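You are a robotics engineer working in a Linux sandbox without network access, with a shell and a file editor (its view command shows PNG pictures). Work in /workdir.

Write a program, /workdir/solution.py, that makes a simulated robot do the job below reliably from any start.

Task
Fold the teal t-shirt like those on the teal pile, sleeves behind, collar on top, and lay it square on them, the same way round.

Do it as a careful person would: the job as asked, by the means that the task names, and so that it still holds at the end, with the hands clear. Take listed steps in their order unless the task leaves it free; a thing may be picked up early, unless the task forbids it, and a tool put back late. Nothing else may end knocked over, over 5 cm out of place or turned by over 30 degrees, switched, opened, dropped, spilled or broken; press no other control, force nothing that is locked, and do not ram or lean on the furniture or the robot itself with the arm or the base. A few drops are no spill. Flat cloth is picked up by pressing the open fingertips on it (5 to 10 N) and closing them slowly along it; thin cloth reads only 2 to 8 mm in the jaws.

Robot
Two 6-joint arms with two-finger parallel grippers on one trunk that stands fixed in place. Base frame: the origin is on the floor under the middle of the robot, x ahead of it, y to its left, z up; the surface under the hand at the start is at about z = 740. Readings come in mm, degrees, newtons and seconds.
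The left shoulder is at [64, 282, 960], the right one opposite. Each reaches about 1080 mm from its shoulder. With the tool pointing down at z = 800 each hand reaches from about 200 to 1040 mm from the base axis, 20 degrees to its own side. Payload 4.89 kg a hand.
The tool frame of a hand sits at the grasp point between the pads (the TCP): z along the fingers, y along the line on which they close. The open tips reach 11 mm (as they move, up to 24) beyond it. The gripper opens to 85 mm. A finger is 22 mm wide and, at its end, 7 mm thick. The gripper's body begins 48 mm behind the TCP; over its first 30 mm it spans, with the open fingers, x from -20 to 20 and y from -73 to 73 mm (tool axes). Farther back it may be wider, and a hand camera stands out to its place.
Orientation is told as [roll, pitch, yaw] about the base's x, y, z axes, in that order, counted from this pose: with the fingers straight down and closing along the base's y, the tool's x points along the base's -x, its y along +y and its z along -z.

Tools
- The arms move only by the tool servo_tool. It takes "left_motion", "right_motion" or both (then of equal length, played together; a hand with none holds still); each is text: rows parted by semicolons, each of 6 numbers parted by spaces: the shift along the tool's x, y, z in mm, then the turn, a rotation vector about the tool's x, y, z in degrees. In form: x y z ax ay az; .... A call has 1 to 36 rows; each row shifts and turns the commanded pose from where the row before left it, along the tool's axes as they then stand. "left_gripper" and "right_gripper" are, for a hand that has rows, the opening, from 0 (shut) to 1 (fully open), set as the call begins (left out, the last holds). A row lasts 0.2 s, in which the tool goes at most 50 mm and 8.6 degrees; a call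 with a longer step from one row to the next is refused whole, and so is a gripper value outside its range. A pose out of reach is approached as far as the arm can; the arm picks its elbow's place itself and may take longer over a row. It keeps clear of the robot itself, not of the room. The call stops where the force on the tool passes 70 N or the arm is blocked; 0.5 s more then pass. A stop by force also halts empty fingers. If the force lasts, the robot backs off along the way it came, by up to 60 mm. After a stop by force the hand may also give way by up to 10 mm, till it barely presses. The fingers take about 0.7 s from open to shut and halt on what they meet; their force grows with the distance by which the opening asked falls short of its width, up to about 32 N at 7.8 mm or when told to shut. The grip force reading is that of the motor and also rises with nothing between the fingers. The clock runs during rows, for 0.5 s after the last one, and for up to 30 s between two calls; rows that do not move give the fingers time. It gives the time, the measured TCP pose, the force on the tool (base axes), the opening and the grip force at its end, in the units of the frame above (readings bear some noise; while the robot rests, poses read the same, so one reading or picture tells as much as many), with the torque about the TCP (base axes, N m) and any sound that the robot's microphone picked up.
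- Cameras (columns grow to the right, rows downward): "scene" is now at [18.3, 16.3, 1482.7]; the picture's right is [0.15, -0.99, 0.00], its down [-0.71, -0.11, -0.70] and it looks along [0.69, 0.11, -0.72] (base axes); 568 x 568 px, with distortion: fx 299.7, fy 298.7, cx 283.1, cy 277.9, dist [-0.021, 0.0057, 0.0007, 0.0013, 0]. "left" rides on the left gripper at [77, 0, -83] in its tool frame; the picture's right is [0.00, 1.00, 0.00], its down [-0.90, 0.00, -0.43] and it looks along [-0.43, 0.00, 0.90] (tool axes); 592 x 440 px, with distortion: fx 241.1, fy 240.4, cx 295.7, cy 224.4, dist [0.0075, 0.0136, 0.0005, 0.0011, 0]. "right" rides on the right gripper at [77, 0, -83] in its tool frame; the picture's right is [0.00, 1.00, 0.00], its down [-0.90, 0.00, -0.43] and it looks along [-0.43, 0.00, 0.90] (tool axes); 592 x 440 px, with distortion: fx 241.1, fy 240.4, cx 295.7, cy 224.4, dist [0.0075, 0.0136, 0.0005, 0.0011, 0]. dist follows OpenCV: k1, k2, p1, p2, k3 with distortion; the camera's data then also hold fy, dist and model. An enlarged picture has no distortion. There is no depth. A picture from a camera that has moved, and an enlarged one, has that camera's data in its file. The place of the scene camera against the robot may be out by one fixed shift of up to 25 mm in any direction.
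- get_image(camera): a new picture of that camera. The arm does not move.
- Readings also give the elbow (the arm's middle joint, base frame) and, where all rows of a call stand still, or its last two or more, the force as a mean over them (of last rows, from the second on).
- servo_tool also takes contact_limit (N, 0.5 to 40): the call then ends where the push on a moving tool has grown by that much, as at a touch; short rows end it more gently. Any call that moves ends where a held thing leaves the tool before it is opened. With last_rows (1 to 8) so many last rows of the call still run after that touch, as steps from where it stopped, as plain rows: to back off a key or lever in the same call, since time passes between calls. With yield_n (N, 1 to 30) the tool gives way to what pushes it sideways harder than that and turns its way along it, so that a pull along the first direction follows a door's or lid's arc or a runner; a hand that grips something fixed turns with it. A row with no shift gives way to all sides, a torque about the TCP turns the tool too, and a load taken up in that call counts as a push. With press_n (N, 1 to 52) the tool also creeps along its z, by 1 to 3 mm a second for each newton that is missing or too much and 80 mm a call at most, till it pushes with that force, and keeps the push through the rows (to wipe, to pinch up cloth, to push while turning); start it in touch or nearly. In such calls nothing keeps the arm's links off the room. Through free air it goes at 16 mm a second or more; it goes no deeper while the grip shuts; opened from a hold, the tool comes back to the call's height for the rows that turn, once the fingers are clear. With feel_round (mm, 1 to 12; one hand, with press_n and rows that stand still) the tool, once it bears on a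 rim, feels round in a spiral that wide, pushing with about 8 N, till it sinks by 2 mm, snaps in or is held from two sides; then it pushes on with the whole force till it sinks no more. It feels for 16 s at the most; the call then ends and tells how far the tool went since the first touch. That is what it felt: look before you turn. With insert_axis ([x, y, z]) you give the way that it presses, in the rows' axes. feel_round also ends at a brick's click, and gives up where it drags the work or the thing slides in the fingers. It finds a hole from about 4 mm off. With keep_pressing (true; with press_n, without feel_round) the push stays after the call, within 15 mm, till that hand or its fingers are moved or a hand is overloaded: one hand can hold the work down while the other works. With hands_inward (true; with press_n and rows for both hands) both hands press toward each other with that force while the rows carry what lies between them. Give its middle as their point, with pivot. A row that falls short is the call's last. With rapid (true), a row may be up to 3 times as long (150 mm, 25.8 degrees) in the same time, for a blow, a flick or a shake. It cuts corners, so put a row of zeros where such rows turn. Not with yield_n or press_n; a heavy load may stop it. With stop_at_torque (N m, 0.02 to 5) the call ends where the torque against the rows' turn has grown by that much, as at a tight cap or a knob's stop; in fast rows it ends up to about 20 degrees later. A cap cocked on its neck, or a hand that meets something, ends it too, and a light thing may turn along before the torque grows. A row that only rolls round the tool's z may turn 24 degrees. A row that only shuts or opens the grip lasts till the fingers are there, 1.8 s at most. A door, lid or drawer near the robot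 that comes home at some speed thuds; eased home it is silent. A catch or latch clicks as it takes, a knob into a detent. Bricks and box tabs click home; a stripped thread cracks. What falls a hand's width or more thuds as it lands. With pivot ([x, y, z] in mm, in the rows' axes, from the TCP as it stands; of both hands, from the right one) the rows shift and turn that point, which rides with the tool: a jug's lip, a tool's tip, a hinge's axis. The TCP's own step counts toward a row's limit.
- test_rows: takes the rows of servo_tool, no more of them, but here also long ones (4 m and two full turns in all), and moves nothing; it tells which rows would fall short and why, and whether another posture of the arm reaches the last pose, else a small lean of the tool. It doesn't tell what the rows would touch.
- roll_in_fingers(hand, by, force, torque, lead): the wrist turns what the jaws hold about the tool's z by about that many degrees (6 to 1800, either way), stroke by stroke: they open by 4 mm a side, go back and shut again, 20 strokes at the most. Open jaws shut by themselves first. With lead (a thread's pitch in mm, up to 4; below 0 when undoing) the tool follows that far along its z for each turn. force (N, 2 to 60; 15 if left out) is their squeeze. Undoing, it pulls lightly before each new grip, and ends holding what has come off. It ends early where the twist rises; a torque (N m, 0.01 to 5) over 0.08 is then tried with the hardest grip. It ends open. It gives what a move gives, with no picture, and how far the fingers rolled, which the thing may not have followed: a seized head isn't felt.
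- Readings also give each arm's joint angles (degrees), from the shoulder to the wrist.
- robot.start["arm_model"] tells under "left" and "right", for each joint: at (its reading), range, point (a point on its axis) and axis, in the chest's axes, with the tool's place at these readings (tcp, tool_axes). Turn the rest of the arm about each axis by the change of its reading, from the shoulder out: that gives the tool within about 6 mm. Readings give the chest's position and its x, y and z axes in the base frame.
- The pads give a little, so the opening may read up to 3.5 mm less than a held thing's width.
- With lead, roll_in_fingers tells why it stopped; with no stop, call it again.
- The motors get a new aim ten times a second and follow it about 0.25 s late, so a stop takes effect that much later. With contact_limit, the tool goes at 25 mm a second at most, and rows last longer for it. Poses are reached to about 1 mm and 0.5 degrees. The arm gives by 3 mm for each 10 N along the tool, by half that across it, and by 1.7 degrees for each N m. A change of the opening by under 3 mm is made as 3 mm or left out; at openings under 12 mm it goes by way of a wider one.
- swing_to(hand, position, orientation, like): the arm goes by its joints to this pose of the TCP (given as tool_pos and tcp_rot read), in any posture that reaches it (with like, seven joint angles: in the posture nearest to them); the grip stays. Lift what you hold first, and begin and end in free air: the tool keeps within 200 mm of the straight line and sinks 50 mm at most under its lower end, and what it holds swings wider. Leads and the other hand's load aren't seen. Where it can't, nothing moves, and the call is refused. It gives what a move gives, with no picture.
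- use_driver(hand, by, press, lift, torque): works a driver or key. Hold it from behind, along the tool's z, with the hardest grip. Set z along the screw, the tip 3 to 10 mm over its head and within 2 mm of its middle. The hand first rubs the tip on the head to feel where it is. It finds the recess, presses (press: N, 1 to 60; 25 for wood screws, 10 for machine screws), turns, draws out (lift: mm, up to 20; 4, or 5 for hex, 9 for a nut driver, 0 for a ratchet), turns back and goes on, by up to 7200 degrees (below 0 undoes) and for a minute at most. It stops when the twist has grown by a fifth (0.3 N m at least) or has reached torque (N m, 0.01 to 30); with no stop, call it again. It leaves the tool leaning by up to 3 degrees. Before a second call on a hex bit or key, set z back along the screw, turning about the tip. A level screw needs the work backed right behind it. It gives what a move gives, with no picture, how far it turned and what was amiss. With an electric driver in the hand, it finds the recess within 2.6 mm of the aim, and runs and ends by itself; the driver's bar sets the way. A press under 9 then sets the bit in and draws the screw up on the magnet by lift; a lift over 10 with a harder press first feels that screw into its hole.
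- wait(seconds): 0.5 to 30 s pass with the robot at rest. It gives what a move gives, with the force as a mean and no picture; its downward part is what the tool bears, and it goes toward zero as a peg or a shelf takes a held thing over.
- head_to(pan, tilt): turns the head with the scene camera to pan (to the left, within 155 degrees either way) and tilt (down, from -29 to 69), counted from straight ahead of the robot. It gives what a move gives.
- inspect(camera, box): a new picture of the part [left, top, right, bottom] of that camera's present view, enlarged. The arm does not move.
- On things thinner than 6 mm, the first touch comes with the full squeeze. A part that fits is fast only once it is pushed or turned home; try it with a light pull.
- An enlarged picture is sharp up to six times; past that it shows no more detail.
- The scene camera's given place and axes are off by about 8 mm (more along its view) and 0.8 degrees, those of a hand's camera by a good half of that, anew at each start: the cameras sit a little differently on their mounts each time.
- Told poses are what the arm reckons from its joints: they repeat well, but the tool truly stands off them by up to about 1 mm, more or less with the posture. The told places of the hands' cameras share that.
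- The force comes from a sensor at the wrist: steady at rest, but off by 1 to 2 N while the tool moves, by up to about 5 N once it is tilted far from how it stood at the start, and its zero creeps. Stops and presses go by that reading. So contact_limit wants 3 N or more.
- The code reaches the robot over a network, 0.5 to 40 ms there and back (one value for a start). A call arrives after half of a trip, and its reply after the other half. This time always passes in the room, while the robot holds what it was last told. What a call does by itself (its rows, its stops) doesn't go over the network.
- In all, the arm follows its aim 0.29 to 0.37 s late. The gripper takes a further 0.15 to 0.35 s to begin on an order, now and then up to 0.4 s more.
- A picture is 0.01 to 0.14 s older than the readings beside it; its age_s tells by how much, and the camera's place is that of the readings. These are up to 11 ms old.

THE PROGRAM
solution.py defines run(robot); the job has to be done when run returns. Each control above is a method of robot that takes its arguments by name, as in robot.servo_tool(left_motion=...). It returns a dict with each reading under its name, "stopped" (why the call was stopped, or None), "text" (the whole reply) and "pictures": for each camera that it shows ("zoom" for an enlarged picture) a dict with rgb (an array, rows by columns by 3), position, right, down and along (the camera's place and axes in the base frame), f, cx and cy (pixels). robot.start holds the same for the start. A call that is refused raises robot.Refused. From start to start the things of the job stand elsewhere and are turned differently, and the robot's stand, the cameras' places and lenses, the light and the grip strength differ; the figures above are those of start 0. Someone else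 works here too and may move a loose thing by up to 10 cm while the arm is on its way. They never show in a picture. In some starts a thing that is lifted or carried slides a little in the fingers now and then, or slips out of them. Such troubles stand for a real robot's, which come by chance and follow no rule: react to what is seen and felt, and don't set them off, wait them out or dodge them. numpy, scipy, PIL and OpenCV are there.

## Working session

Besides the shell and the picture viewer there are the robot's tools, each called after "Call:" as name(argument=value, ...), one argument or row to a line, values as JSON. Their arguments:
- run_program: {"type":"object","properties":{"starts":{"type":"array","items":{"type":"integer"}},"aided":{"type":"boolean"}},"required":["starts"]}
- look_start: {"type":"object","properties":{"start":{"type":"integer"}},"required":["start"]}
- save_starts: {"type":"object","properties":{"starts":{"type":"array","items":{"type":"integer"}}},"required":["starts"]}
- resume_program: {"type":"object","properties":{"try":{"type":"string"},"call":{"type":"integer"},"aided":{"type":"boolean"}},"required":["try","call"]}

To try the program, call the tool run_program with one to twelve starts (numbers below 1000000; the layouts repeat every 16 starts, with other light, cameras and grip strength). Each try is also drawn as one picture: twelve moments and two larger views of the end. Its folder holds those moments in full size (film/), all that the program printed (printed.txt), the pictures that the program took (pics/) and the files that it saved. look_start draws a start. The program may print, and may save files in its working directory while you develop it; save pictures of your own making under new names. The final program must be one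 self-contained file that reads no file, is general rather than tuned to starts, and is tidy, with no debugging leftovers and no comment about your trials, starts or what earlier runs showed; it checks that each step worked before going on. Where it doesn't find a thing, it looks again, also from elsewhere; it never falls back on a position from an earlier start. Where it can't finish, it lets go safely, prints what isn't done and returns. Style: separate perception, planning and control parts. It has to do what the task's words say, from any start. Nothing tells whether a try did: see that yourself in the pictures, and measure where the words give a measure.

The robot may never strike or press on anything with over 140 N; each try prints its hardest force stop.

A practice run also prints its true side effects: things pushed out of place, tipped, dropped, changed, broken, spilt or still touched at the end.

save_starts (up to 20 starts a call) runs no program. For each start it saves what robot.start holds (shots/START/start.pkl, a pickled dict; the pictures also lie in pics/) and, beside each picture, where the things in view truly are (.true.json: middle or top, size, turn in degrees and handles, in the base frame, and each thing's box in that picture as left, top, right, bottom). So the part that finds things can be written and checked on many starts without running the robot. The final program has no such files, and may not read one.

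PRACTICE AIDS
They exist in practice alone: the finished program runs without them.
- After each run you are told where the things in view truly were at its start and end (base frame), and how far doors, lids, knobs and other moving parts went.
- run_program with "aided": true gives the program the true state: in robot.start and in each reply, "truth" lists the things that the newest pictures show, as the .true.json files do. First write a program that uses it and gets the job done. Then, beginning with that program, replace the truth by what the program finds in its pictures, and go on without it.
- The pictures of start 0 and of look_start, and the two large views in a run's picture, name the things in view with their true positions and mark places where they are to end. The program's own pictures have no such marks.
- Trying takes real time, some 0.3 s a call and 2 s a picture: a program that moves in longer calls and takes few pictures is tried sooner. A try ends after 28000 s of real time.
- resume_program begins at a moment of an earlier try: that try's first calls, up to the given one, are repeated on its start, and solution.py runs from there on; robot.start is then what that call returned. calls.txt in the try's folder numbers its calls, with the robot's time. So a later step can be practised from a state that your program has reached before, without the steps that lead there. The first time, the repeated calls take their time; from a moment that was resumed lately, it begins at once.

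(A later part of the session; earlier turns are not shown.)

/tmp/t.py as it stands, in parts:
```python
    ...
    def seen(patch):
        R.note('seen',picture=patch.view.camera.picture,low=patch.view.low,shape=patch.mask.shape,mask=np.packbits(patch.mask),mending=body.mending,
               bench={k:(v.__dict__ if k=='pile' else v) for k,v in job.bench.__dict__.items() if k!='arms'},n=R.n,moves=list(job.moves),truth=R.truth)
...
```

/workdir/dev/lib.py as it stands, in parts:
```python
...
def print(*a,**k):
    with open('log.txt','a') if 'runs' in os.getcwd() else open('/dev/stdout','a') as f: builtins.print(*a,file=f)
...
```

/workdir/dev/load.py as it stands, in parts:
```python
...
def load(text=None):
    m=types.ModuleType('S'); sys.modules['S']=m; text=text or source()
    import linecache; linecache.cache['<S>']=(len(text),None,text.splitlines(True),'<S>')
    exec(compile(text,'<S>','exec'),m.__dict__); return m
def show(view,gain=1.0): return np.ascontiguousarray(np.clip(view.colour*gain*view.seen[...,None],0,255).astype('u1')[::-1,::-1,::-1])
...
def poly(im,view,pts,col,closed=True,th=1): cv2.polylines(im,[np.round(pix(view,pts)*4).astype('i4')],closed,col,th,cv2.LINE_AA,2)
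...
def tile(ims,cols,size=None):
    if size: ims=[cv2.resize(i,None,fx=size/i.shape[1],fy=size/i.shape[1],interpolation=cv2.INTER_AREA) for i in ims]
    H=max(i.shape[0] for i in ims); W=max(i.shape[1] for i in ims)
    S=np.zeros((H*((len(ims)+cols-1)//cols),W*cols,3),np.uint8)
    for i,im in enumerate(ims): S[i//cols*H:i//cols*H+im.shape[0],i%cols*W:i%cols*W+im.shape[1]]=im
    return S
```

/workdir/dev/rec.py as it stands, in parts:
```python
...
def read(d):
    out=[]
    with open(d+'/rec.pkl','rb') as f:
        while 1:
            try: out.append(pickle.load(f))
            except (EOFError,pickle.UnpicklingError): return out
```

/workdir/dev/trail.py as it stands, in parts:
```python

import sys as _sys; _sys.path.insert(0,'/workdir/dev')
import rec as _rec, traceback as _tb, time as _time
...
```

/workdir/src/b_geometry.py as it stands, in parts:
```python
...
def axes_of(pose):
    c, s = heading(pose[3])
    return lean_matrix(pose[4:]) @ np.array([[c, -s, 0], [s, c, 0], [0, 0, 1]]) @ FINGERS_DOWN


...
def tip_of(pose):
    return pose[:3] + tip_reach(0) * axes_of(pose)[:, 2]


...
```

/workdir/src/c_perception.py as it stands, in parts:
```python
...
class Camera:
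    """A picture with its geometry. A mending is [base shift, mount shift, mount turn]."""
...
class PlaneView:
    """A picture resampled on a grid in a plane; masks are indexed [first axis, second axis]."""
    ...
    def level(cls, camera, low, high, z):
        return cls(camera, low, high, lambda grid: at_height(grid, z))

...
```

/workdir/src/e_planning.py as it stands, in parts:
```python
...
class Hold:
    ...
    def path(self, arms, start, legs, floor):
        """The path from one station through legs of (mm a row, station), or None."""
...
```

Call:
run_program(
  starts=[16,17,18,19,21,23,25,26,28,29,30,31],
  aided=true,
)

```text
start 16: the program ran to its end; ended at 318 s after 216 calls; force stops 0; side effects: none; picture: runs/008_start16/film.png
truly, at the start (base frame, mm): teal t-shirt middle [597.0, -36.0, 781.0], its own corners (two of the hem, then the upper outer ends) [[460.0, 6.0, 742.0], [596.0, -17.0, 741.0], [512.0, -114.0, 743.0], [526.0, 42.0, 741.0]], the middle of its top edge [737.0, -44.0, 749.0], 13% lying open; folded teal t-shirt middle [565.0, -487.0, 769.0], turned -86.0 degrees; folded teal t-shirt middle [568.0, -480.0, 749.0], turned -89.0 degrees
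truly, at the end (base frame, mm): teal t-shirt middle [554.0, -447.0, 795.0], its own corners (two of the hem, then the upper outer ends) [[677.0, -324.0, 787.0], [640.0, -564.0, 781.0], [666.0, -558.0, 789.0], [602.0, -437.0, 790.0]], the middle of its top edge [734.0, -370.0, 801.0], 32% lying open; folded teal t-shirt middle [548.0, -444.0, 769.0], turned -86.0 degrees; folded teal t-shirt middle [553.0, -440.0, 749.0], turned -88.0 degrees

start 17: the program ran to its end; ended at 333 s after 208 calls; force stops 0; side effects: staff shirt is still touched; picture: runs/008_start17/film.png
truly, at the start (base frame, mm): teal t-shirt middle [447.0, 52.0, 781.0], its own corners (two of the hem, then the upper outer ends) [[306.0, 73.0, 742.0], [444.0, 70.0, 741.0], [375.0, -38.0, 743.0], [366.0, 119.0, 741.0]], the middle of its top edge [587.0, 66.0, 749.0], 13% lying open; folded teal t-shirt middle [575.0, -436.0, 769.0], turned -100.0 degrees; folded teal t-shirt middle [579.0, -433.0, 749.0], turned -102.0 degrees
truly, at the end (base frame, mm): teal t-shirt middle [691.0, 185.0, 1146.0], its own corners (two of the hem, then the upper outer ends) [[706.0, 91.0, 742.0], [689.0, 375.0, 888.0], [666.0, 314.0, 1423.0], [681.0, 13.0, 1137.0]], the middle of its top edge [668.0, 64.0, 1430.0], 10% lying open

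start 18: the program ran to its end; ended at 39 s after 37 calls; force stops 0; side effects: none; picture: runs/008_start18/film.png
truly, at the start (base frame, mm): teal t-shirt middle [765.0, -89.0, 781.0], its own corners (two of the hem, then the upper outer ends) [[640.0, -19.0, 742.0], [769.0, -70.0, 741.0], [666.0, -148.0, 743.0], [712.0, 2.0, 741.0]], the middle of its top edge [901.0, -125.0, 749.0], 13% lying open
truly, at the end (base frame, mm): teal t-shirt middle [765.0, -89.0, 781.0], its own corners (two of the hem, then the upper outer ends) [[640.0, -19.0, 742.0], [769.0, -70.0, 741.0], [666.0, -148.0, 743.0], [712.0, 2.0, 741.0]], the middle of its top edge [901.0, -125.0, 749.0], 13% lying open

start 19: the program ran to its end; ended at 343 s after 246 calls; force stops 0; side effects: none; picture: runs/008_start19/film.png
truly, at the start (base frame, mm): teal t-shirt middle [625.0, -256.0, 781.0], its own corners (two of the hem, then the upper outer ends) [[491.0, -208.0, 742.0], [626.0, -237.0, 741.0], [537.0, -330.0, 743.0], [559.0, -175.0, 741.0]], the middle of its top edge [765.0, -270.0, 749.0], 13% lying open; folded teal t-shirt middle [710.0, -571.0, 769.0], turned -91.0 degrees; folded teal t-shirt middle [715.0, -569.0, 749.0], turned -94.0 degrees
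truly, at the end (base frame, mm): teal t-shirt middle [679.0, -8.0, 747.0], its own corners (two of the hem, then the upper outer ends) [[639.0, 197.0, 742.0], [994.0, 301.0, 753.0], [486.0, 207.0, 747.0], [588.0, -306.0, 741.0]], the middle of its top edge [471.0, -165.0, 742.0], 56% lying open

start 21: the program ran to its end; ended at 36 s after 37 calls; force stops 0; side effects: none; picture: runs/008_start21/film.png
truly, at the start (base frame, mm): teal t-shirt middle [731.0, -188.0, 781.0], its own corners (two of the hem, then the upper outer ends) [[589.0, -203.0, 742.0], [724.0, -171.0, 741.0], [684.0, -293.0, 743.0], [636.0, -144.0, 741.0]], the middle of its top edge [863.0, -139.0, 749.0], 13% lying open; folded teal t-shirt middle [823.0, -525.0, 769.0], turned -89.0 degrees; folded teal t-shirt middle [829.0, -521.0, 749.0], turned -91.0 degrees
truly, at the end (base frame, mm): teal t-shirt middle [731.0, -188.0, 781.0], its own corners (two of the hem, then the upper outer ends) [[589.0, -203.0, 742.0], [724.0, -171.0, 741.0], [684.0, -293.0, 743.0], [636.0, -144.0, 741.0]], the middle of its top edge [863.0, -139.0, 749.0], 13% lying open

start 23: the program ran to its end; ended at 191 s after 133 calls; force stops 0; side effects: staff shirt is still touched; picture: runs/008_start23/film.png
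truly, at the start (base frame, mm): teal t-shirt middle [690.0, 13.0, 781.0], its own corners (two of the hem, then the upper outer ends) [[550.0, 43.0, 742.0], [688.0, 31.0, 741.0], [612.0, -72.0, 743.0], [613.0, 84.0, 741.0]], the middle of its top edge [830.0, 18.0, 749.0], 13% lying open; folded teal t-shirt middle [721.0, -487.0, 769.0], turned -92.0 degrees; folded teal t-shirt middle [726.0, -486.0, 749.0], turned -94.0 degrees
truly, at the end (base frame, mm): teal t-shirt middle [700.0, 183.0, 754.0], its own corners (two of the hem, then the upper outer ends) [[877.0, 514.0, 879.0], [576.0, 381.0, 744.0], [707.0, -113.0, 741.0], [458.0, 312.0, 743.0]], the middle of its top edge [570.0, -45.0, 742.0], 56% lying open

start 25: the program ran to its end; ended at 159 s after 108 calls; force stops 0; side effects: none; picture: runs/008_start25/film.png
truly, at the start (base frame, mm): teal t-shirt middle [440.0, 232.0, 781.0], its own corners (two of the hem, then the upper outer ends) [[298.0, 217.0, 742.0], [433.0, 249.0, 741.0], [393.0, 127.0, 743.0], [345.0, 276.0, 741.0]], the middle of its top edge [572.0, 280.0, 749.0], 13% lying open; folded teal t-shirt middle [480.0, -151.0, 769.0], turned -84.0 degrees; folded teal t-shirt middle [483.0, -141.0, 749.0], turned -86.0 degrees
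truly, at the end (base frame, mm): teal t-shirt middle [582.0, 297.0, 752.0], its own corners (two of the hem, then the upper outer ends) [[741.0, 191.0, 742.0], [898.0, 356.0, 741.0], [802.0, 431.0, 762.0], [223.0, 223.0, 753.0]], the middle of its top edge [510.0, 205.0, 764.0], 33% lying open

start 26: the program ran to its end; ended at 149 s after 97 calls; force stops 0; side effects: staff shirt is still touched; picture: runs/008_start26/film.png
truly, at the start (base frame, mm): teal t-shirt middle [509.0, 290.0, 781.0], its own corners (two of the hem, then the upper outer ends) [[369.0, 317.0, 742.0], [507.0, 309.0, 741.0], [433.0, 203.0, 743.0], [431.0, 360.0, 741.0]], the middle of its top edge [650.0, 297.0, 749.0], 13% lying open; folded teal t-shirt middle [428.0, -34.0, 769.0], turned -97.0 degrees; folded teal t-shirt middle [432.0, -34.0, 749.0], turned -100.0 degrees
truly, at the end (base frame, mm): teal t-shirt middle [697.0, 333.0, 764.0], its own corners (two of the hem, then the upper outer ends) [[768.0, 658.0, 949.0], [541.0, 393.0, 746.0], [884.0, -20.0, 751.0], [444.0, 453.0, 749.0]], the middle of its top edge [568.0, 120.0, 743.0], 54% lying open; folded teal t-shirt middle [428.0, -34.0, 769.0], turned -97.0 degrees; folded teal t-shirt middle [432.0, -34.0, 749.0], turned -100.0 degrees

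start 28: the program ran to its end; ended at 249 s after 158 calls; force stops 0; side effects: none; picture: runs/008_start28/film.png
truly, at the start (base frame, mm): teal t-shirt middle [610.0, -29.0, 781.0], its own corners (two of the hem, then the upper outer ends) [[473.0, 13.0, 742.0], [609.0, -10.0, 741.0], [525.0, -107.0, 743.0], [539.0, 49.0, 741.0]], the middle of its top edge [750.0, -36.0, 749.0], 13% lying open; folded teal t-shirt middle [576.0, -541.0, 769.0], turned -106.0 degrees; folded teal t-shirt middle [580.0, -532.0, 749.0], turned -108.0 degrees
truly, at the end (base frame, mm): teal t-shirt middle [541.0, -7.0, 745.0], its own corners (two of the hem, then the upper outer ends) [[902.0, -229.0, 745.0], [877.0, 214.0, 742.0], [404.0, 275.0, 767.0], [409.0, -297.0, 746.0]], the middle of its top edge [272.0, -8.0, 723.0], 89% lying open

start 29: the program ran to its end; ended at 322 s after 203 calls; force stops 0; side effects: staff shirt is still touched; picture: runs/008_start29/film.png
truly, at the start (base frame, mm): teal t-shirt middle [773.0, -189.0, 781.0], its own corners (two of the hem, then the upper outer ends) [[632.0, -164.0, 742.0], [771.0, -170.0, 741.0], [698.0, -277.0, 743.0], [694.0, -120.0, 741.0]], the middle of its top edge [913.0, -179.0, 749.0], 13% lying open; folded teal t-shirt middle [689.0, -567.0, 769.0], turned -91.0 degrees; folded teal t-shirt middle [694.0, -565.0, 749.0], turned -93.0 degrees
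truly, at the end (base frame, mm): teal t-shirt middle [690.0, 20.0, 1197.0], its own corners (two of the hem, then the upper outer ends) [[725.0, -206.0, 844.0], [696.0, 222.0, 853.0], [649.0, 305.0, 1324.0], [658.0, -219.0, 1325.0]], the middle of its top edge [652.0, 29.0, 1363.0], 12% lying open

start 30: the program ran to its end; ended at 336 s after 212 calls; force stops 1, the hardest at 70 N; side effects: staff shirt is still touched; picture: runs/008_start30/film.png
truly, at the start (base frame, mm): teal t-shirt middle [541.0, 169.0, 781.0], its own corners (two of the hem, then the upper outer ends) [[414.0, 236.0, 742.0], [544.0, 188.0, 741.0], [443.0, 108.0, 743.0], [486.0, 259.0, 741.0]], the middle of its top edge [678.0, 136.0, 749.0], 13% lying open; folded teal t-shirt middle [470.0, -336.0, 769.0], turned -84.0 degrees
truly, at the end (base frame, mm): teal t-shirt middle [145.0, -5.0, 975.0], its own corners (two of the hem, then the upper outer ends) [[102.0, -4.0, 1437.0], [231.0, 50.0, 1014.0], [231.0, -23.0, 652.0], [41.0, 4.0, 872.0]], the middle of its top edge [171.0, 34.0, 746.0], 8% lying open

start 31: the program ran to its end; ended at 298 s after 187 calls; force stops 0; side effects: staff shirt is still touched; picture: runs/008_start31/film.png
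truly, at the start (base frame, mm): teal t-shirt middle [618.0, 24.0, 781.0], its own corners (two of the hem, then the upper outer ends) [[484.0, 74.0, 742.0], [619.0, 43.0, 741.0], [529.0, -49.0, 743.0], [552.0, 106.0, 741.0]], the middle of its top edge [758.0, 9.0, 749.0], 13% lying open; folded teal t-shirt middle [617.0, -415.0, 769.0], turned -69.0 degrees; folded teal t-shirt middle [616.0, -414.0, 749.0], turned -72.0 degrees
truly, at the end (base frame, mm): teal t-shirt middle [420.0, 556.0, 1076.0], its own corners (two of the hem, then the upper outer ends) [[448.0, 641.0, 869.0], [482.0, 540.0, 742.0], [404.0, 538.0, 879.0], [439.0, 620.0, 1335.0]], the middle of its top edge [475.0, 531.0, 1234.0], 9% lying open
```

```bash
cd /workdir; for d in runs/008_start*; do echo "== $d: $(grep -E '^(MOVE |TROUBLE|TIME)' $d/log.txt | sed 's/^MOVE //' | cut -c1-60 | tr '\n' ';')"; grep -A30 Traceback $d/log.txt | grep -E 'Error|Trouble|line' | tail -4; done
cat > dev/view.py <<'E'
# view.py run_dir out [kinds] [first:last] : sheet of what the program saw and did
import sys; sys.path.insert(0,'/workdir/dev')
import rec,load,numpy as np,cv2
S=load.load()
def frames(d,kinds=('seen','snap','final'),size=300,gain=1.25):
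    R=rec.read(d); out=[]; last=None; n=0
    for name,k,r in R:
        if name=='note:seen':
            b=k['bench']; cam=S.Camera(k['picture'],k['mending']); m=np.unpackbits(k['mask'])[:np.prod(k['shape'])].reshape(k['shape'])
            c=k['low']+2*np.array([(a.min()+a.max())/2 for a in np.nonzero(m)]); v=S.PlaneView.level(cam,c-470,c+470,b['z']+3); im=load.show(v,gain)
            o=cv2.findContours(m,cv2.RETR_EXTERNAL,cv2.CHAIN_APPROX_NONE)[0][0][:,0,::-1]*2+k['low']
            load.poly(im,v,[b['low'],[b['low'][0],b['high'][1]],b['high'],[b['high'][0],b['low'][1]]],(255,128,0))
            last=[im,v,'#%d'%k['n'],False]
            if 'seen' in kinds: out.append(last)
        elif name=='note:fit' and last and not last[3]:
            load.poly(last[0],last[1],k['outline'],(0,255,255) if k['up'] else (255,0,255)); last[2]+=' %.2f'%k['share']
        elif name=='note:take' and last:
            for h,p in k['poses'].items():
                t=S.tip_of(p)[:2]; a=S.axes_of(p)[:2,1]*20; load.poly(last[0],last[1],[t-a,t+a],(0,0,255) if h=='left' else (0,160,255),th=4)
            last[2]+=' '+k['move']; last[3]=True
        elif name[5:] in ('snap','final') and name[5:] in kinds:
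            out.append([np.clip(k['picture']['rgb'][...,::-1]*gain,0,255).astype('u1'),None,'#%s %s'%(k.get('n',''),k.get('what','final'))])
    ims=[]
    for o in out:
        f=size/max(o[0].shape[:2]); im=cv2.resize(o[0],None,fx=f,fy=f,interpolation=cv2.INTER_AREA)
        cv2.rectangle(im,(0,0),(8*len(o[2]),14),(0,0,0),-1); cv2.putText(im,o[2],(2,11),0,0.42,(255,255,255),1); ims.append(im)
    return ims
if __name__=='__main__':
    a=sys.argv; kinds=a[2].split(',') if len(a)>2 else ('seen','snap','final'); size=int(a[4]) if len(a)>4 else 260; ims=[]
    for d in a[1].split(','):
        f=frames('/workdir/runs/'+d,kinds,size); ims+=eval('f[%s]'%a[3]) if len(a)>3 else f
    cv2.imwrite('/tmp/o.png',load.tile(ims,1820//size)); print(len(ims))
E
python3 dev/view.py 008_start16
```

```text
== runs/008_start16: one corner;ends;shoulders;TROUBLE the left hand fell short;ends;hem;hem;right side;first side;second side;stack;TIME UP;
== runs/008_start17: one corner;ends;apex;TROUBLE the left hand fell short;ends;TROUBLE the fingers caught no cloth;one corner;ends;apex;apex;apex;TROUBLE the left hand fell short;ends;apex;TIME UP;
== runs/008_start18: 
  File "solution.py", line 1298, in find_pile
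  File "solution.py", line 1245, in search
    raise Trouble("the shirts aren't to be seen")
<run_path>.Trouble: the shirts aren't to be seen
== runs/008_start19: one corner;ends;shoulders;TROUBLE the left hand fell short;ends;apex;TROUBLE the left hand fell short;apex;TROUBLE the left hand fell short;apex;TROUBLE the left hand fell short;apex;TROUBLE the left hand fell short;apex;TROUBLE the left hand fell short;apex;TROUBLE stopped in row 5 (left hand): the arm was blocked (a;apex;TROUBLE the left hand fell short;apex;TROUBLE stopped in row 5 (left hand): the arm was blocked (a;apex;TROUBLE the left hand fell short;apex;TROUBLE the left hand fell short;apex;TROUBLE stopped in row 5 (left hand): the arm was blocked (a;apex;TROUBLE the left hand fell short;apex;TROUBLE the left hand fell short;apex;TROUBLE stopped in row 5 (left hand): the arm was blocked (a;apex;TROUBLE the left hand fell short;apex;TROUBLE stopped in row 5 (left hand): the arm was blocked (a;apex;TROUBLE the left hand fell short;apex;TROUBLE the left hand fell short;apex;TROUBLE stopped in row 5 (left hand): the arm was blocked (a;apex;TROUBLE the left hand fell short;apex;TROUBLE the left hand fell short;apex;TROUBLE the left hand fell short;apex;TROUBLE stopped in row 5 (left hand): the arm was blocked (a;apex;TROUBLE the left hand fell short;apex;TROUBLE stopped in row 5 (left hand): the arm was blocked (a;apex;TROUBLE stopped in row 5 (left hand): the arm was blocked (a;
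== runs/008_start21: 
  File "solution.py", line 1298, in find_pile
  File "solution.py", line 1245, in search
    raise Trouble("the shirts aren't to be seen")
<run_path>.Trouble: the shirts aren't to be seen
== runs/008_start23: one corner;ends;shoulders;TROUBLE the left hand fell short;ends;apex;TROUBLE stopped in row 6 (left hand): the arm was blocked (a;apex;TROUBLE stopped in row 6 (left hand): the arm was blocked (a;apex;TROUBLE stopped in row 6 (left hand): the arm was blocked (a;apex;TROUBLE stopped in row 6 (left hand): the arm was blocked (a;apex;TROUBLE the left hand fell short;
  File "solution.py", line 1458, in recover
  File "solution.py", line 1126, in follow
    raise Trouble(f"the {hand} hand fell short")
<run_path>.Trouble: the right hand fell short
== runs/008_start25: one corner;ends;shoulders;TROUBLE the left hand fell short;ends;TROUBLE the left hand fell short;
  File "solution.py", line 1140, in withdraw
  File "solution.py", line 1126, in follow
    raise Trouble(f"the {hand} hand fell short")
<run_path>.Trouble: the left hand fell short
== runs/008_start26: one corner;ends;TROUBLE the right hand fell short;one corner;ends;apex;TROUBLE the left hand fell short;
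  File "solution.py", line 1458, in recover
  File "solution.py", line 1126, in follow
    raise Trouble(f"the {hand} hand fell short")
<run_path>.Trouble: the right hand fell short
== runs/008_start28: one corner;ends;apex;TROUBLE the left hand fell short;ends;apex;apex;shoulders;left side;TROUBLE the left hand fell short;
  File "solution.py", line 1140, in withdraw
  File "solution.py", line 1126, in follow
    raise Trouble(f"the {hand} hand fell short")
<run_path>.Trouble: the left hand fell short
== runs/008_start29: one corner;ends;hem;TROUBLE the left hand fell short;ends;apex;TROUBLE the left hand fell short;ends;shoulders;TROUBLE the left hand fell short;ends;apex;shoulders;TIME UP;
== runs/008_start30: one corner;ends;shoulders;TROUBLE the left hand fell short;ends;apex;TROUBLE the left hand fell short;ends;TROUBLE stopped in row 8 (left hand): the force on the tool ;ends;apex;TROUBLE the left hand fell short;ends;apex;TROUBLE the left hand fell short;TIME UP;
== runs/008_start31: one corner;ends;shoulders;TROUBLE the left hand fell short;ends;apex;first side;left side;right side;shoulders;TROUBLE the left hand fell short;
  File "solution.py", line 1458, in recover
  File "solution.py", line 1126, in follow
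    raise Trouble(f"the {hand} hand fell short")
<run_path>.Trouble: the right hand fell short
32
```

View /tmp/o.png

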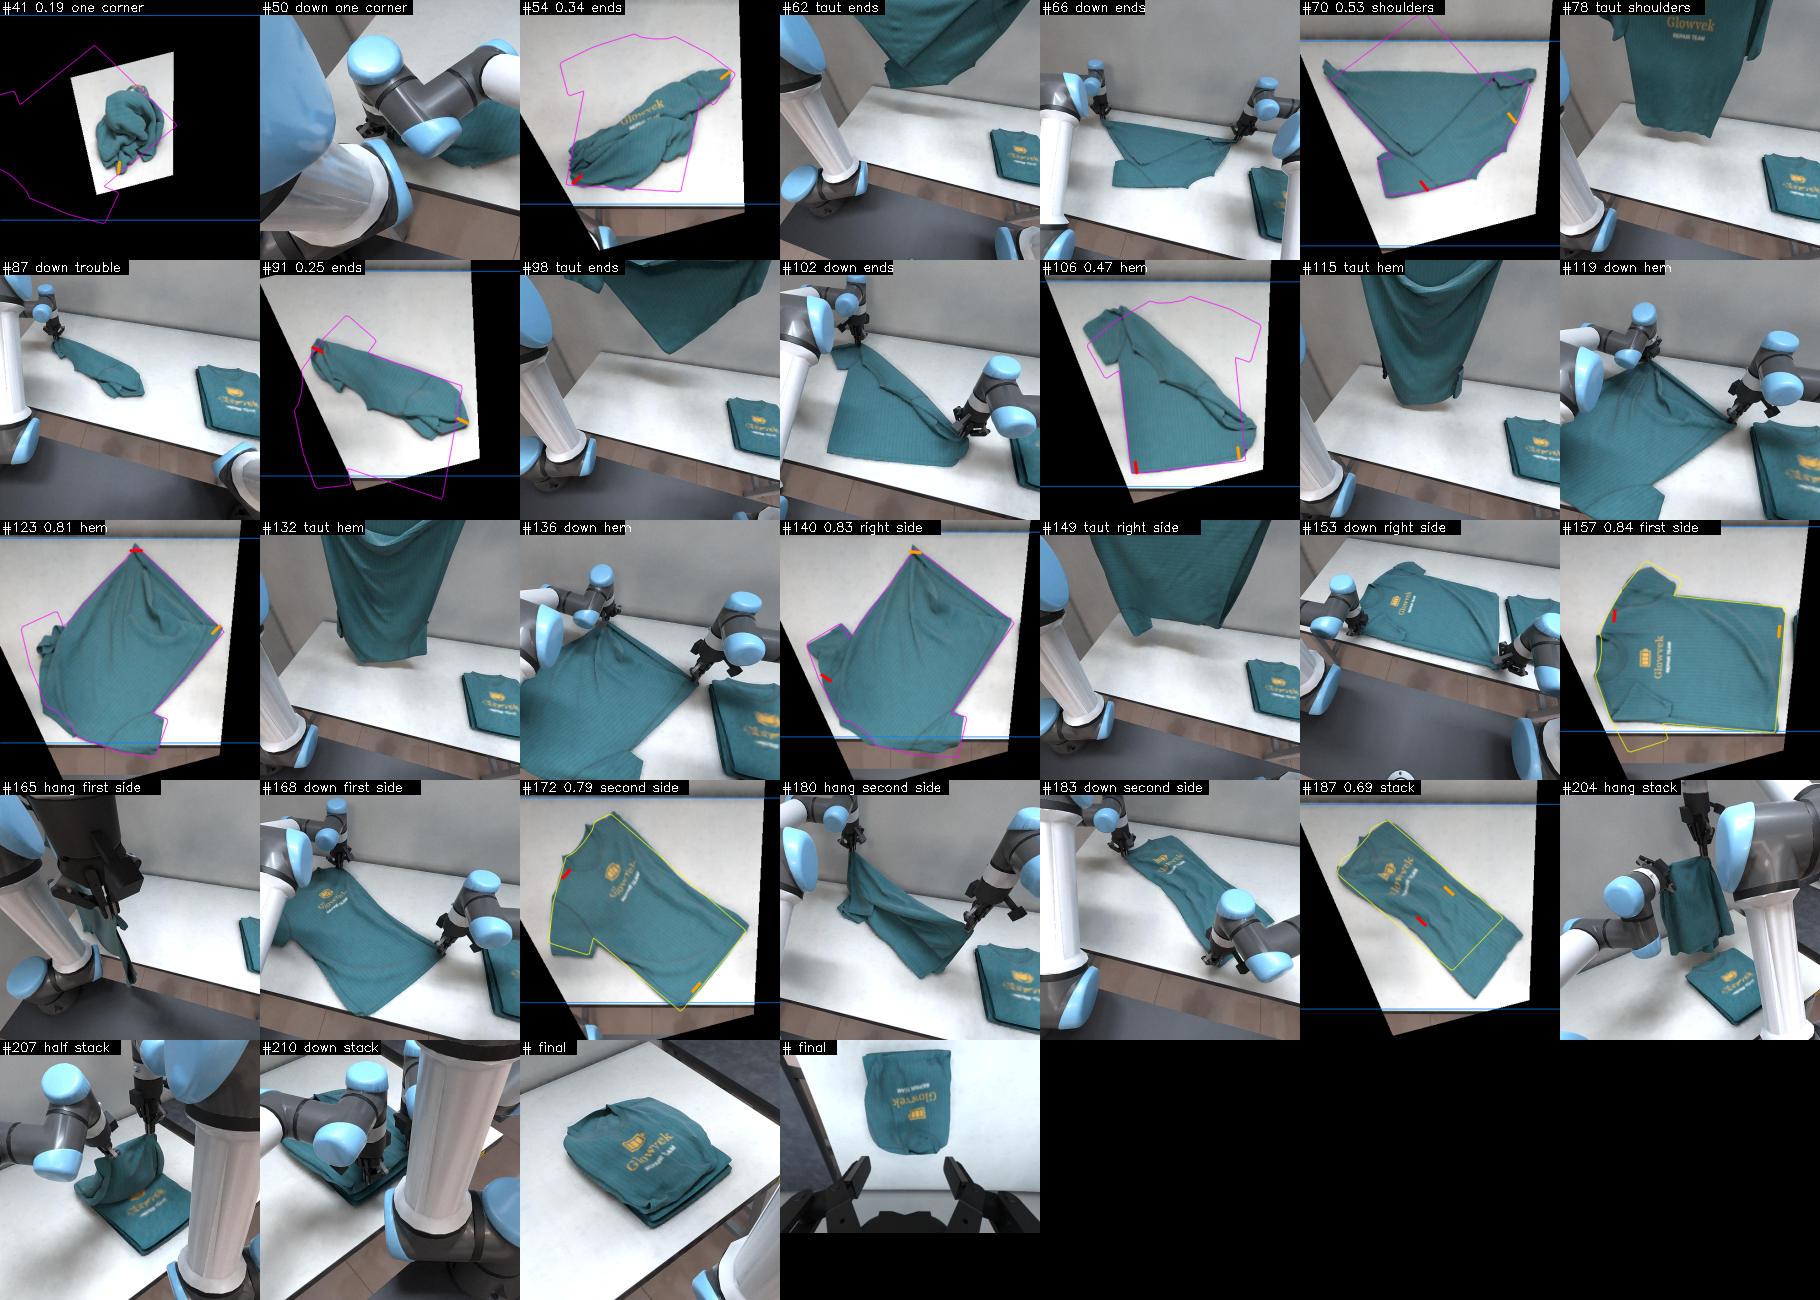

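```bash
cd /workdir; cat > /tmp/q.py <<'E'
import sys; sys.path.insert(0,'dev')
import rec,load,numpy as np,collections,glob,re
S=load.load()
for d in sorted(glob.glob('runs/008_start*')):
    n=0; seen=set(); prev=None
    for name,k,r in rec.read(d):
        if name.startswith('note') or name=='start' or 'refused' in r: continue
        n+=1
        if name=='servo_tool':
            L=[l for l in r['text'].split('\n') if not re.match(r'(clock|left_|right_|chest|head|(left|right) joints)',l) and 'as much as was asked' not in l and 'creep' not in l and 'pressed' not in l]
            if L:
                key=re.sub(r'[-\d.]+','',L[0])[:80]
                if key in seen: continue
                seen.add(key)
                print(d[-2:],n,' | '.join(L)[:230]); print('      ',[(np.round(r[h+'_tool_pos']).astype(int).tolist(),np.round(r[h+'_joint angles']).astype(int).tolist()) for h in S.HANDS])
E
python3 /tmp/q.py | sed 's/, /,/g' | cut -c1-250 | head -70
```

```text
16 80 right hand out of reach,approached as far as the arm can: row 9 (row 9: the arm would meet the other arm; short by 52.0 mm and 5.0 degrees)
       [([532,532,1375],[-30,7,0,46,53,90,-158]),([246,219,1377],[62,14,0,50,90,90,158])]
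16 81 the left upper arm leant on something,up to 8 N
       [([532,532,1374],[-30,7,0,46,54,90,-158]),([247,218,1377],[62,14,0,50,90,90,158])]
17 80 right hand out of reach,approached as far as the arm can: row 9 (row 9: the arm would meet the robot's body; short by 14.0 mm and 1.0 degrees)
       [([278,666,1444],[-73,-6,0,46,39,90,-38]),([107,149,1443],[72,4,0,52,85,90,-53])]
19 89 right hand out of reach,approached as far as the arm can: row 12 (row 12: the arm would meet the other arm; short by 47.0 mm and 5.0 degrees)
       [([521,558,1434],[-33,5,0,41,56,90,-7]),([213,228,1432],[65,11,0,50,98,90,21])]
19 118 left hand out of reach,approached as far as the arm can: row 5 (row 5: the arm would meet the other arm; short by 25.0 mm and 2.0 degrees) | right hand out of reach,approached as far as the arm can: row 5 (row 5: the arm would m
       [([966,290,885],[-2,62,0,35,106,84,-33]),([506,184,886],[43,41,0,72,113,90,13])]
19 144 stops so far: 1
       [([880,302,948],[-3,46,0,56,108,85,-28]),([511,78,946],[37,28,0,84,111,91,10])]
23 77 right hand out of reach,approached as far as the arm can: row 3 (row 3: the arm would meet the other arm; short by 17.0 mm and 0.0 degrees)
       [([875,384,970],[-7,48,0,47,95,90,12]),([496,255,952],[48,46,0,53,99,90,28])]
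23 106 stops so far: 1 | stopped in row 6 (left hand): the arm was blocked (arm near the other arm); the commanded pose is now the measured one
       [([806,496,936],[-16,38,0,68,106,90,-32]),([477,159,936],[44,33,0,77,110,91,1])]
23 126 left hand out of reach,approached as far as the arm can: row 6 (row 6: the arm would meet the other arm; short by 17.0 mm and 1.0 degrees) | right hand out of reach,approached as far as the arm can: row 6 (row 6: the arm would m
       [([867,518,887],[-16,50,0,56,106,90,-38]),([469,269,882],[50,48,0,60,108,90,-3])]
25 81 left hand out of reach,approached as far as the arm can: row 9 (row 9: the arm would meet the other arm; short by 7.0 mm and 2.0 degrees) | right hand out of reach,approached as far as the arm can: row 9 (row 9: the arm would me
       [([530,340,1398],[-6,7,0,42,51,90,-157]),([172,174,1400],[67,12,0,45,77,90,159])]
25 82 the left upper arm leant on something,up to 5 N
       [([531,340,1398],[-6,7,0,42,51,90,-157]),([172,174,1400],[67,12,0,44,76,90,158])]
25 106 right hand out of reach,approached as far as the arm can: row 2 (row 2: the arm would meet the other arm; short by 20.0 mm and 0.0 degrees)
       [([814,445,877],[-12,42,0,72,114,90,-86]),([223,218,860],[64,31,0,93,125,90,145])]
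26 55 left hand out of reach,approached as far as the arm can: row 6 (row 6: the arm would meet the other arm; short by 23.0 mm and 2.0 degrees) | right hand out of reach,approached as far as the arm can: row 6 (row 6: the arm would m
       [([849,739,887],[-31,56,0,43,99,90,-75]),([321,224,890],[57,34,0,84,118,90,99])]
26 95 right hand out of reach,approached as far as the arm can: row 3 (row 3: the arm would meet the other arm; short by 63.0 mm and 2.0 degrees)
       [([783,658,973],[-28,38,0,63,102,90,22]),([455,382,911],[54,57,0,42,109,88,-36])]
28 79 right hand out of reach,approached as far as the arm can: row 9 (row 9: the arm would meet the other arm; short by 12.0 mm and 2.0 degrees)
       [([474,494,1440],[-29,-3,0,48,55,90,-130]),([188,228,1435],[67,9,0,54,102,90,73])]
28 156 left hand out of reach,approached as far as the arm can: row 5 (row 5: the arm would meet the other arm; short by 49.0 mm and 0.0 degrees) | right hand out of reach,approached as far as the arm can: row 5 (row 5: the arm would m
       [([321,-127,900],[52,22,0,100,122,90,46]),([871,-238,894],[3,52,0,50,102,90,9])]
29 79 left hand out of reach,approached as far as the arm can: row 12 (row 12: the arm would meet the other arm; short by 15.0 mm and 2.0 degrees)
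       [([169,-245,1460],[69,14,0,43,96,90,28]),([508,-560,1466],[-34,-1,0,46,65,90,-158])]
29 116 right hand out of reach,approached as far as the arm can: row 14 (row 14: the arm would meet the other arm; short by 34.0 mm and 6.0 degrees)
       [([219,-247,1397],[65,15,0,48,96,90,158]),([557,-483,1428],[-23,-1,0,54,73,90,-158])]
29 155 the left upper arm leant on something,up to 10 N
       [([574,533,1365],[-27,13,0,41,54,90,13]),([249,213,1368],[62,18,0,42,80,90,19])]
30 75 right hand out of reach,approached as far as the arm can: row 3 (row 3: the arm would meet the other arm; short by 4.0 mm and 0.0 degrees)
       [([695,513,970],[-20,22,0,88,111,90,13]),([347,290,966],[58,39,0,62,102,90,25])]
30 115 the left upper arm leant on something,up to 4 N
       [([385,587,1432],[-49,-3,0,45,42,90,-136]),([119,226,1431],[73,14,0,42,85,90,77])]
30 135 stops so far: 1,the hardest at 70 N | stopped in row 8 (left hand): the force on the tool passed its limit at 70 N (the readings are from after the stop); the commanded pose is now the measured one
       [([972,486,1203],[-13,39,0,51,137,90,-38]),([743,-224,1212],[5,25,0,52,87,90,18])]
30 210 left hand out of reach,approached as far as the arm can: row 13 (row 13: the arm would meet the robot's body; short by 21.0 mm and 3.0 degrees) | stops so far: 1,the hardest at 70 N
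       [([93,2,1467],[66,-2,0,44,55,89,56]),([418,-288,1472],[0,-9,0,51,58,90,-107])]
31 80 right hand out of reach,approached as far as the arm can: row 9 (row 9: the arm would meet the other arm; short by 32.0 mm and 4.0 degrees)
       [([412,559,1447],[-42,-8,0,51,53,90,-158]),([176,219,1445],[68,9,0,52,99,90,46])]
```

```bash
cd /workdir; python3 dev/view.py 008_start16 seen,snap,final -12: 450; grep -E "FIT|PILE" runs/008_start16/log.txt | tail -8; sed -n '/MOVE first/,$p' runs/008_start16/log.txt | grep -E "servo|MOVE" | cut -c1-190
```

```text
12
FIT share 0.65 up 0 area 248 [410.18, -5.84, -0.47, -0.01, -0.05, 0.02] cpu 0.2
FIT share 0.83 up 0 area 313 [555.36, 59.37, 143.61, 0.06, -0.02, 0.01] cpu 0.2
FIT share 0.57 up 0 area 242 [244.75, 37.42, 91.87, -0.0, -0.09, -0.03] cpu 0.2
FIT share 0.84 up 1 area 309 [546.52, 54.87, 84.81, 0.08, -0.0, -0.0] cpu 0.2
FIT share 0.79 up 1 area 272 [675.28, 144.92, 49.94, 0.09, 0.02, -0.02] cpu 0.2
FIT share 0.69 up 1 area 176 [721.1, 183.65, 47.93, -0.08, -0.04, 0.03] cpu 0.2
PILE [ 562. -485.] [  1.8 359.6 279.  778.  738.8]
PILE [ 547. -444.] [  2.8 360.2 273.9 778.  738.8]
MOVE first side
#158 servo 3/2204 t=236.1  |L[710,302,876][0,0,84] F[-0.6,-0.1,0.4] w39.5 g0 |R[654,-294,875][0,0,85] F[-0.2,0.1,0.1] w40.3 g0
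#159 servo 9/2213 t=237.6  |L[710,302,766][0,0,84] F[0.1,0.7,2.5] w39.5 g0 |R[654,-293,765][0,0,84] F[0.0,0.1,0.5] w40.3 g0
#160 servo 9/2222 t=238.5 press_n |L[710,302,766][0,0,84] F[-0.4,0.8,4.7] w39.5 g0
#161 servo 8/2230 t=239.4 press_n |R[654,-293,764][0,0,84] F[-0.2,-0.4,3.5] w40.3 g0
#162 servo 62/2291 t=245.1  |L[710,302,767][0,0,85] F[-0.9,0.8,6.6] w3.9 g9 |R[654,-294,766][0,0,84] F[-1.0,0.1,6.6] w3.6 g12
#163 servo 41/2332 t=249.7  |L[545,599,1269][0,0,50] F[-0.4,0.1,0.4] w3.6 g9 |R[160,141,1269][0,0,50] F[0.7,-0.2,-0.3] w3.6 g11
#166 servo 41/2377 t=254.1  |L[948,253,772][-8,-6,50] F[-1.2,1.7,3.3] w3.9 g8 |R[569,-203,772][0,0,50] F[-1.0,0.7,2.8] w3.6 g12
#169 servo 14/2395 t=255.7  |L[948,253,771][-8,-6,50] F[0.0,1.2,2.9] w39.5 g0 |R[569,-203,771][0,0,50] F[-0.3,0.2,0.9] w39.5 g0
#170 servo 14/2408 t=258.9  |L[500,349,1178][0,0,0] F[0.6,0.4,0.4] w40.0 g0 |R[500,-351,1180][0,0,0] F[0.0,0.3,-0.4] w39.5 g0
MOVE second side
#173 servo 3/2414 t=261.1  |L[756,434,875][0,1,49] F[-0.3,0.2,-0.2] w40.0 g0 |R[350,-36,876][0,0,49] F[0.6,-0.1,-0.1] w39.5 g0
#174 servo 7/2422 t=262.6  |L[758,436,766][0,0,49] F[-0.5,-0.3,3.7] w40.0 g1 |R[347,-34,765][0,-1,49] F[-0.6,-0.5,3.8] w40.0 g0
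#175 servo 10/2431 t=263.5 press_n |L[758,436,766][0,0,49] F[-1.2,0.1,5.3] w40.0 g1
#176 servo 12/2443 t=264.4 press_n |R[347,-34,764][0,-1,49] F[-0.7,-0.7,5.3] w40.0 g1
#177 servo 83/2526 t=270.2  |L[759,436,767][0,0,49] F[0.9,-0.0,8.5] w3.9 g13 |R[348,-34,766][0,-1,49] F[0.5,-0.0,8.2] w2.9 g10
#178 servo 29/2555 t=272.7  |L[956,260,993][-16,-12,51] F[0.1,0.1,-0.7] w3.9 g12 |R[553,-211,996][0,0,49] F[0.0,0.8,-0.7] w2.3 g10
#181 servo 27/2587 t=275.3  |L[752,440,774][0,0,49] F[1.2,0.0,1.4] w3.9 g12 |R[344,-30,772][-1,0,48] F[0.3,-0.1,1.0] w2.3 g9
#184 servo 12/2602 t=276.9  |L[752,440,774][0,0,49] F[1.3,0.4,1.1] w40.0 g0 |R[344,-30,772][0,0,48] F[0.1,-0.2,0.6] w40.8 g0
#185 servo 12/2614 t=280.0  |L[502,349,1180][0,0,0] F[0.7,0.2,1.1] w40.0 g0 |R[502,-350,1179][0,0,0] F[-0.1,0.4,-0.2] w40.3 g0
#191 servo 2/2624 t=284.5  |L[380,560,1150][0,0,0] F[1.0,0.8,0.2] w40.0 g0 |R[650,-664,904][0,0,-88] F[0.1,0.0,0.1] w85.3 g0
#192 servo 4/2627 t=287.8  |R[622,-612,904][0,0,-88] F[0.1,0.2,-0.3] w85.3 g0
#193 servo 2/2629 t=289.7  |L[500,350,1180][0,0,0] F[0.3,0.4,0.6] w40.0 g0 |R[500,-351,1183][0,0,0] F[-0.3,-0.1,0.1] w85.3 g0
MOVE stack
#197 servo 2/2634 t=293.1  |L[609,157,879][0,0,-42] F[0.6,0.1,0.8] w40.0 g0 |R[718,56,877][0,0,138] F[-0.1,-0.2,0.0] w40.0 g0
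#198 servo 9/2644 t=294.6  |L[608,156,768][0,0,-42] F[0.7,0.7,1.8] w40.0 g0 |R[720,57,769][0,0,138] F[0.0,-0.3,1.8] w40.0 g0
#199 servo 9/2653 t=295.6 press_n |L[608,156,767][0,0,-42] F[0.7,0.9,3.4] w40.0 g0
#200 servo 11/2663 t=296.5 press_n |R[720,57,768][0,0,138] F[-0.1,0.0,1.6] w40.0 g0
#201 servo 17/2680 t=298.0  |L[609,156,768][0,0,-42] F[0.5,1.2,5.0] w3.1 g39 |R[721,57,769][-1,0,138] F[0.0,0.2,3.5] w4.7 g39
#202 servo 158/2838 t=305.9  |L[734,-346,1169][76,-43,-121] F[-0.2,-0.6,-0.6] w2.9 g39 |R[755,-508,1190][0,0,93] F[-0.1,0.3,-0.6] w3.9 g39
#205 servo 55/2897 t=308.7  |L[556,-360,995][20,-23,-91] F[1.2,0.5,0.8] w2.9 g39 |R[571,-518,999][0,0,92] F[0.7,-0.2,0.4] w3.6 g39
#208 servo 54/2955 t=311.3  |L[379,-376,818][0,0,-88] F[1.5,0.7,1.4] w2.9 g39 |R[387,-528,818][0,0,93] F[2.0,0.3,2.9] w3.1 g38
#211 servo 25/2983 t=313.8  |L[378,-377,817][0,0,-88] F[0.1,1.1,0.7] w40.0 g0 |R[386,-529,817][0,0,93] F[0.5,-0.0,0.8] w40.3 g0
#212 servo 12/2996 t=316.2  |L[499,349,1178][-1,0,0] F[0.3,1.2,0.9] w40.0 g0 |R[500,-350,1180][0,0,0] F[0.1,0.0,0.0] w40.3 g0
#215 servo 1/2999 t=317.6  |R[547,-445,1103][0,0,0] F[-0.4,0.4,0.1] w85.3 g0
MOVES ['one corner', 'ends', 'shoulders', 'trouble', 'one corner', 'ends', 'hem', 'hem', 'right side', 'first side', 'second side', 'stack']
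```

View /tmp/o.png

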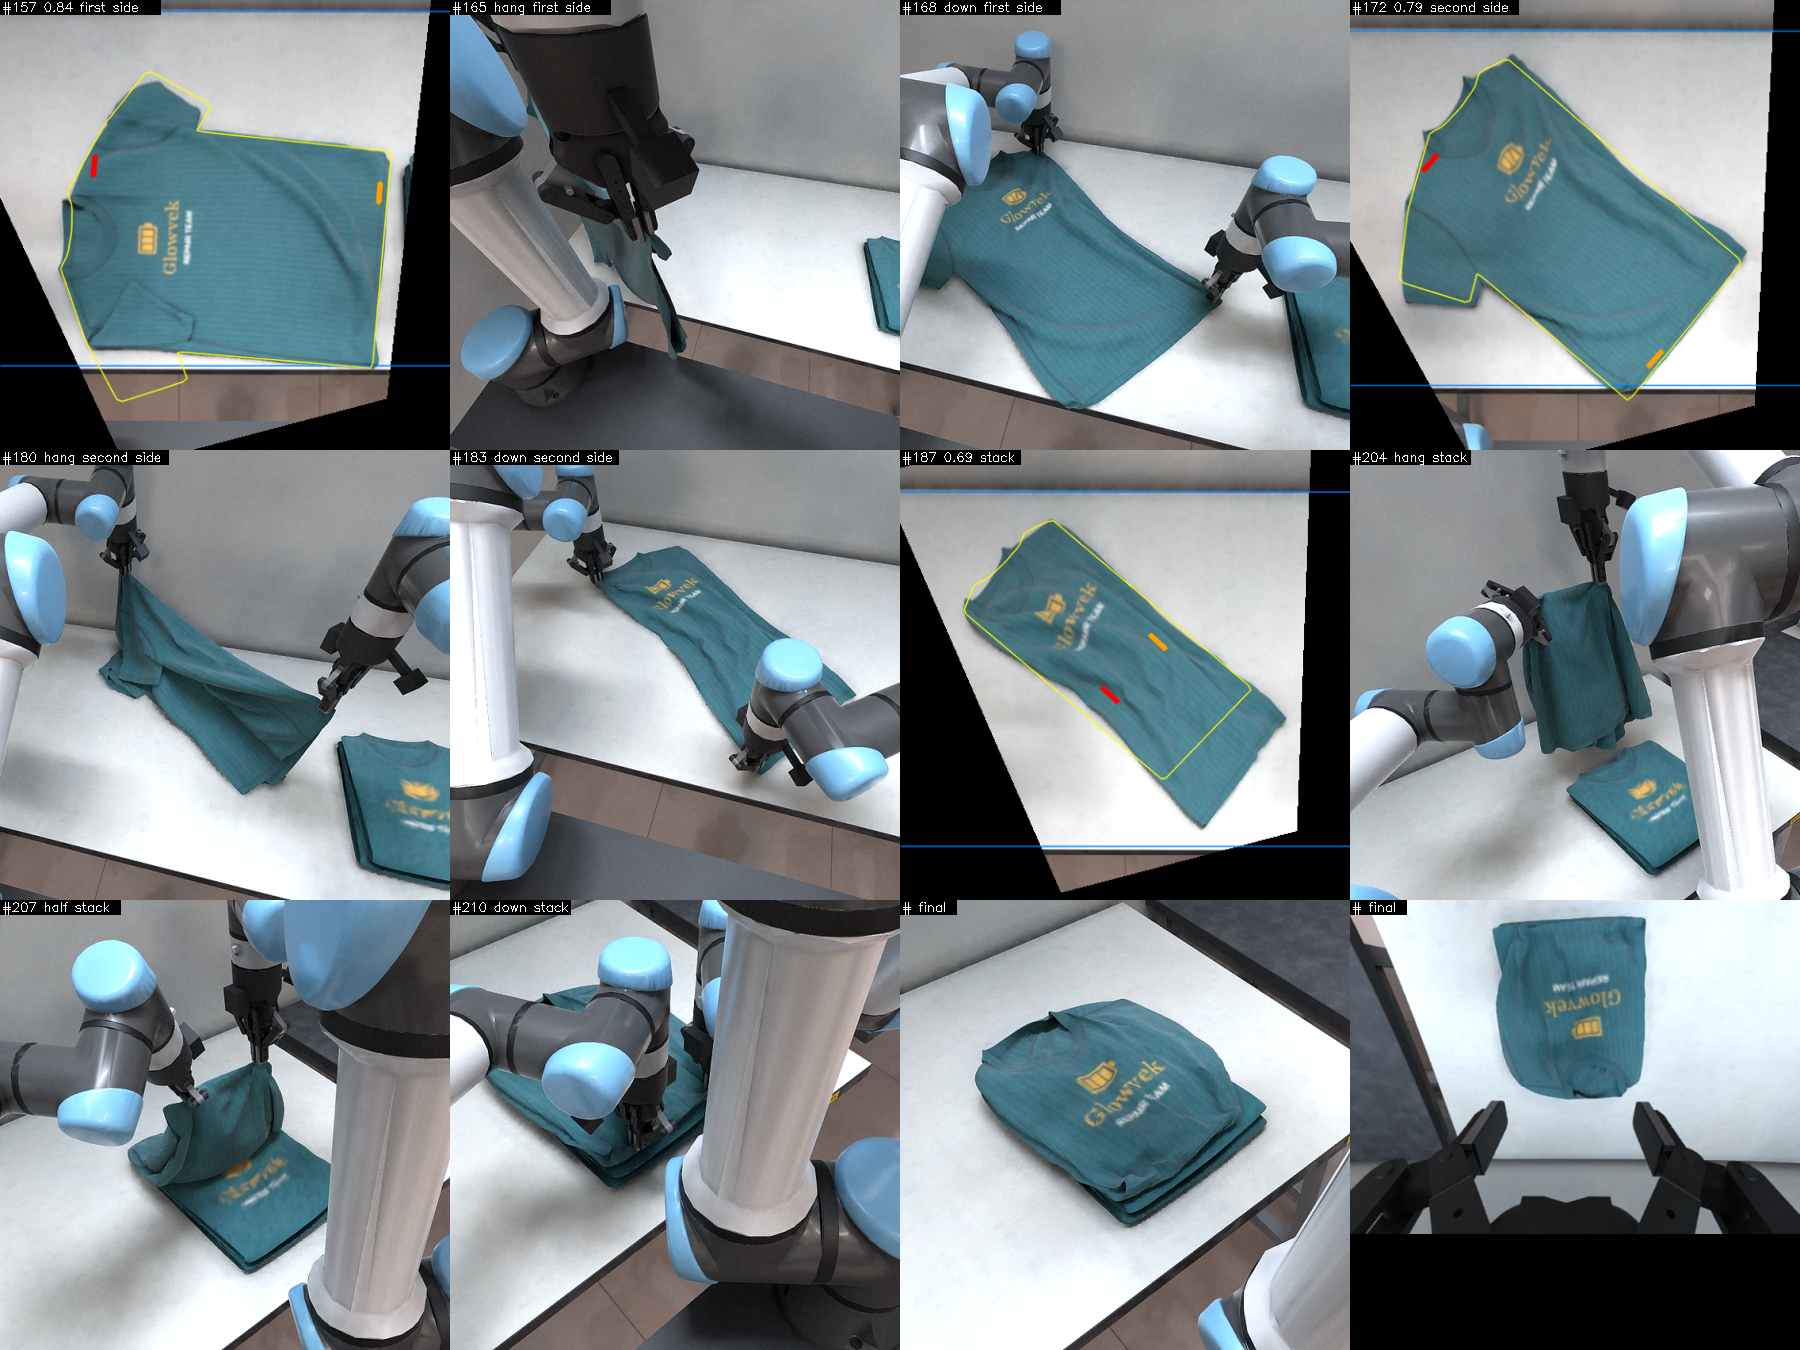

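```bash
cd /workdir; python3 dev/view.py 008_start17,008_start28,008_start29,008_start31 seen 1:11 225
```

```text
34
```

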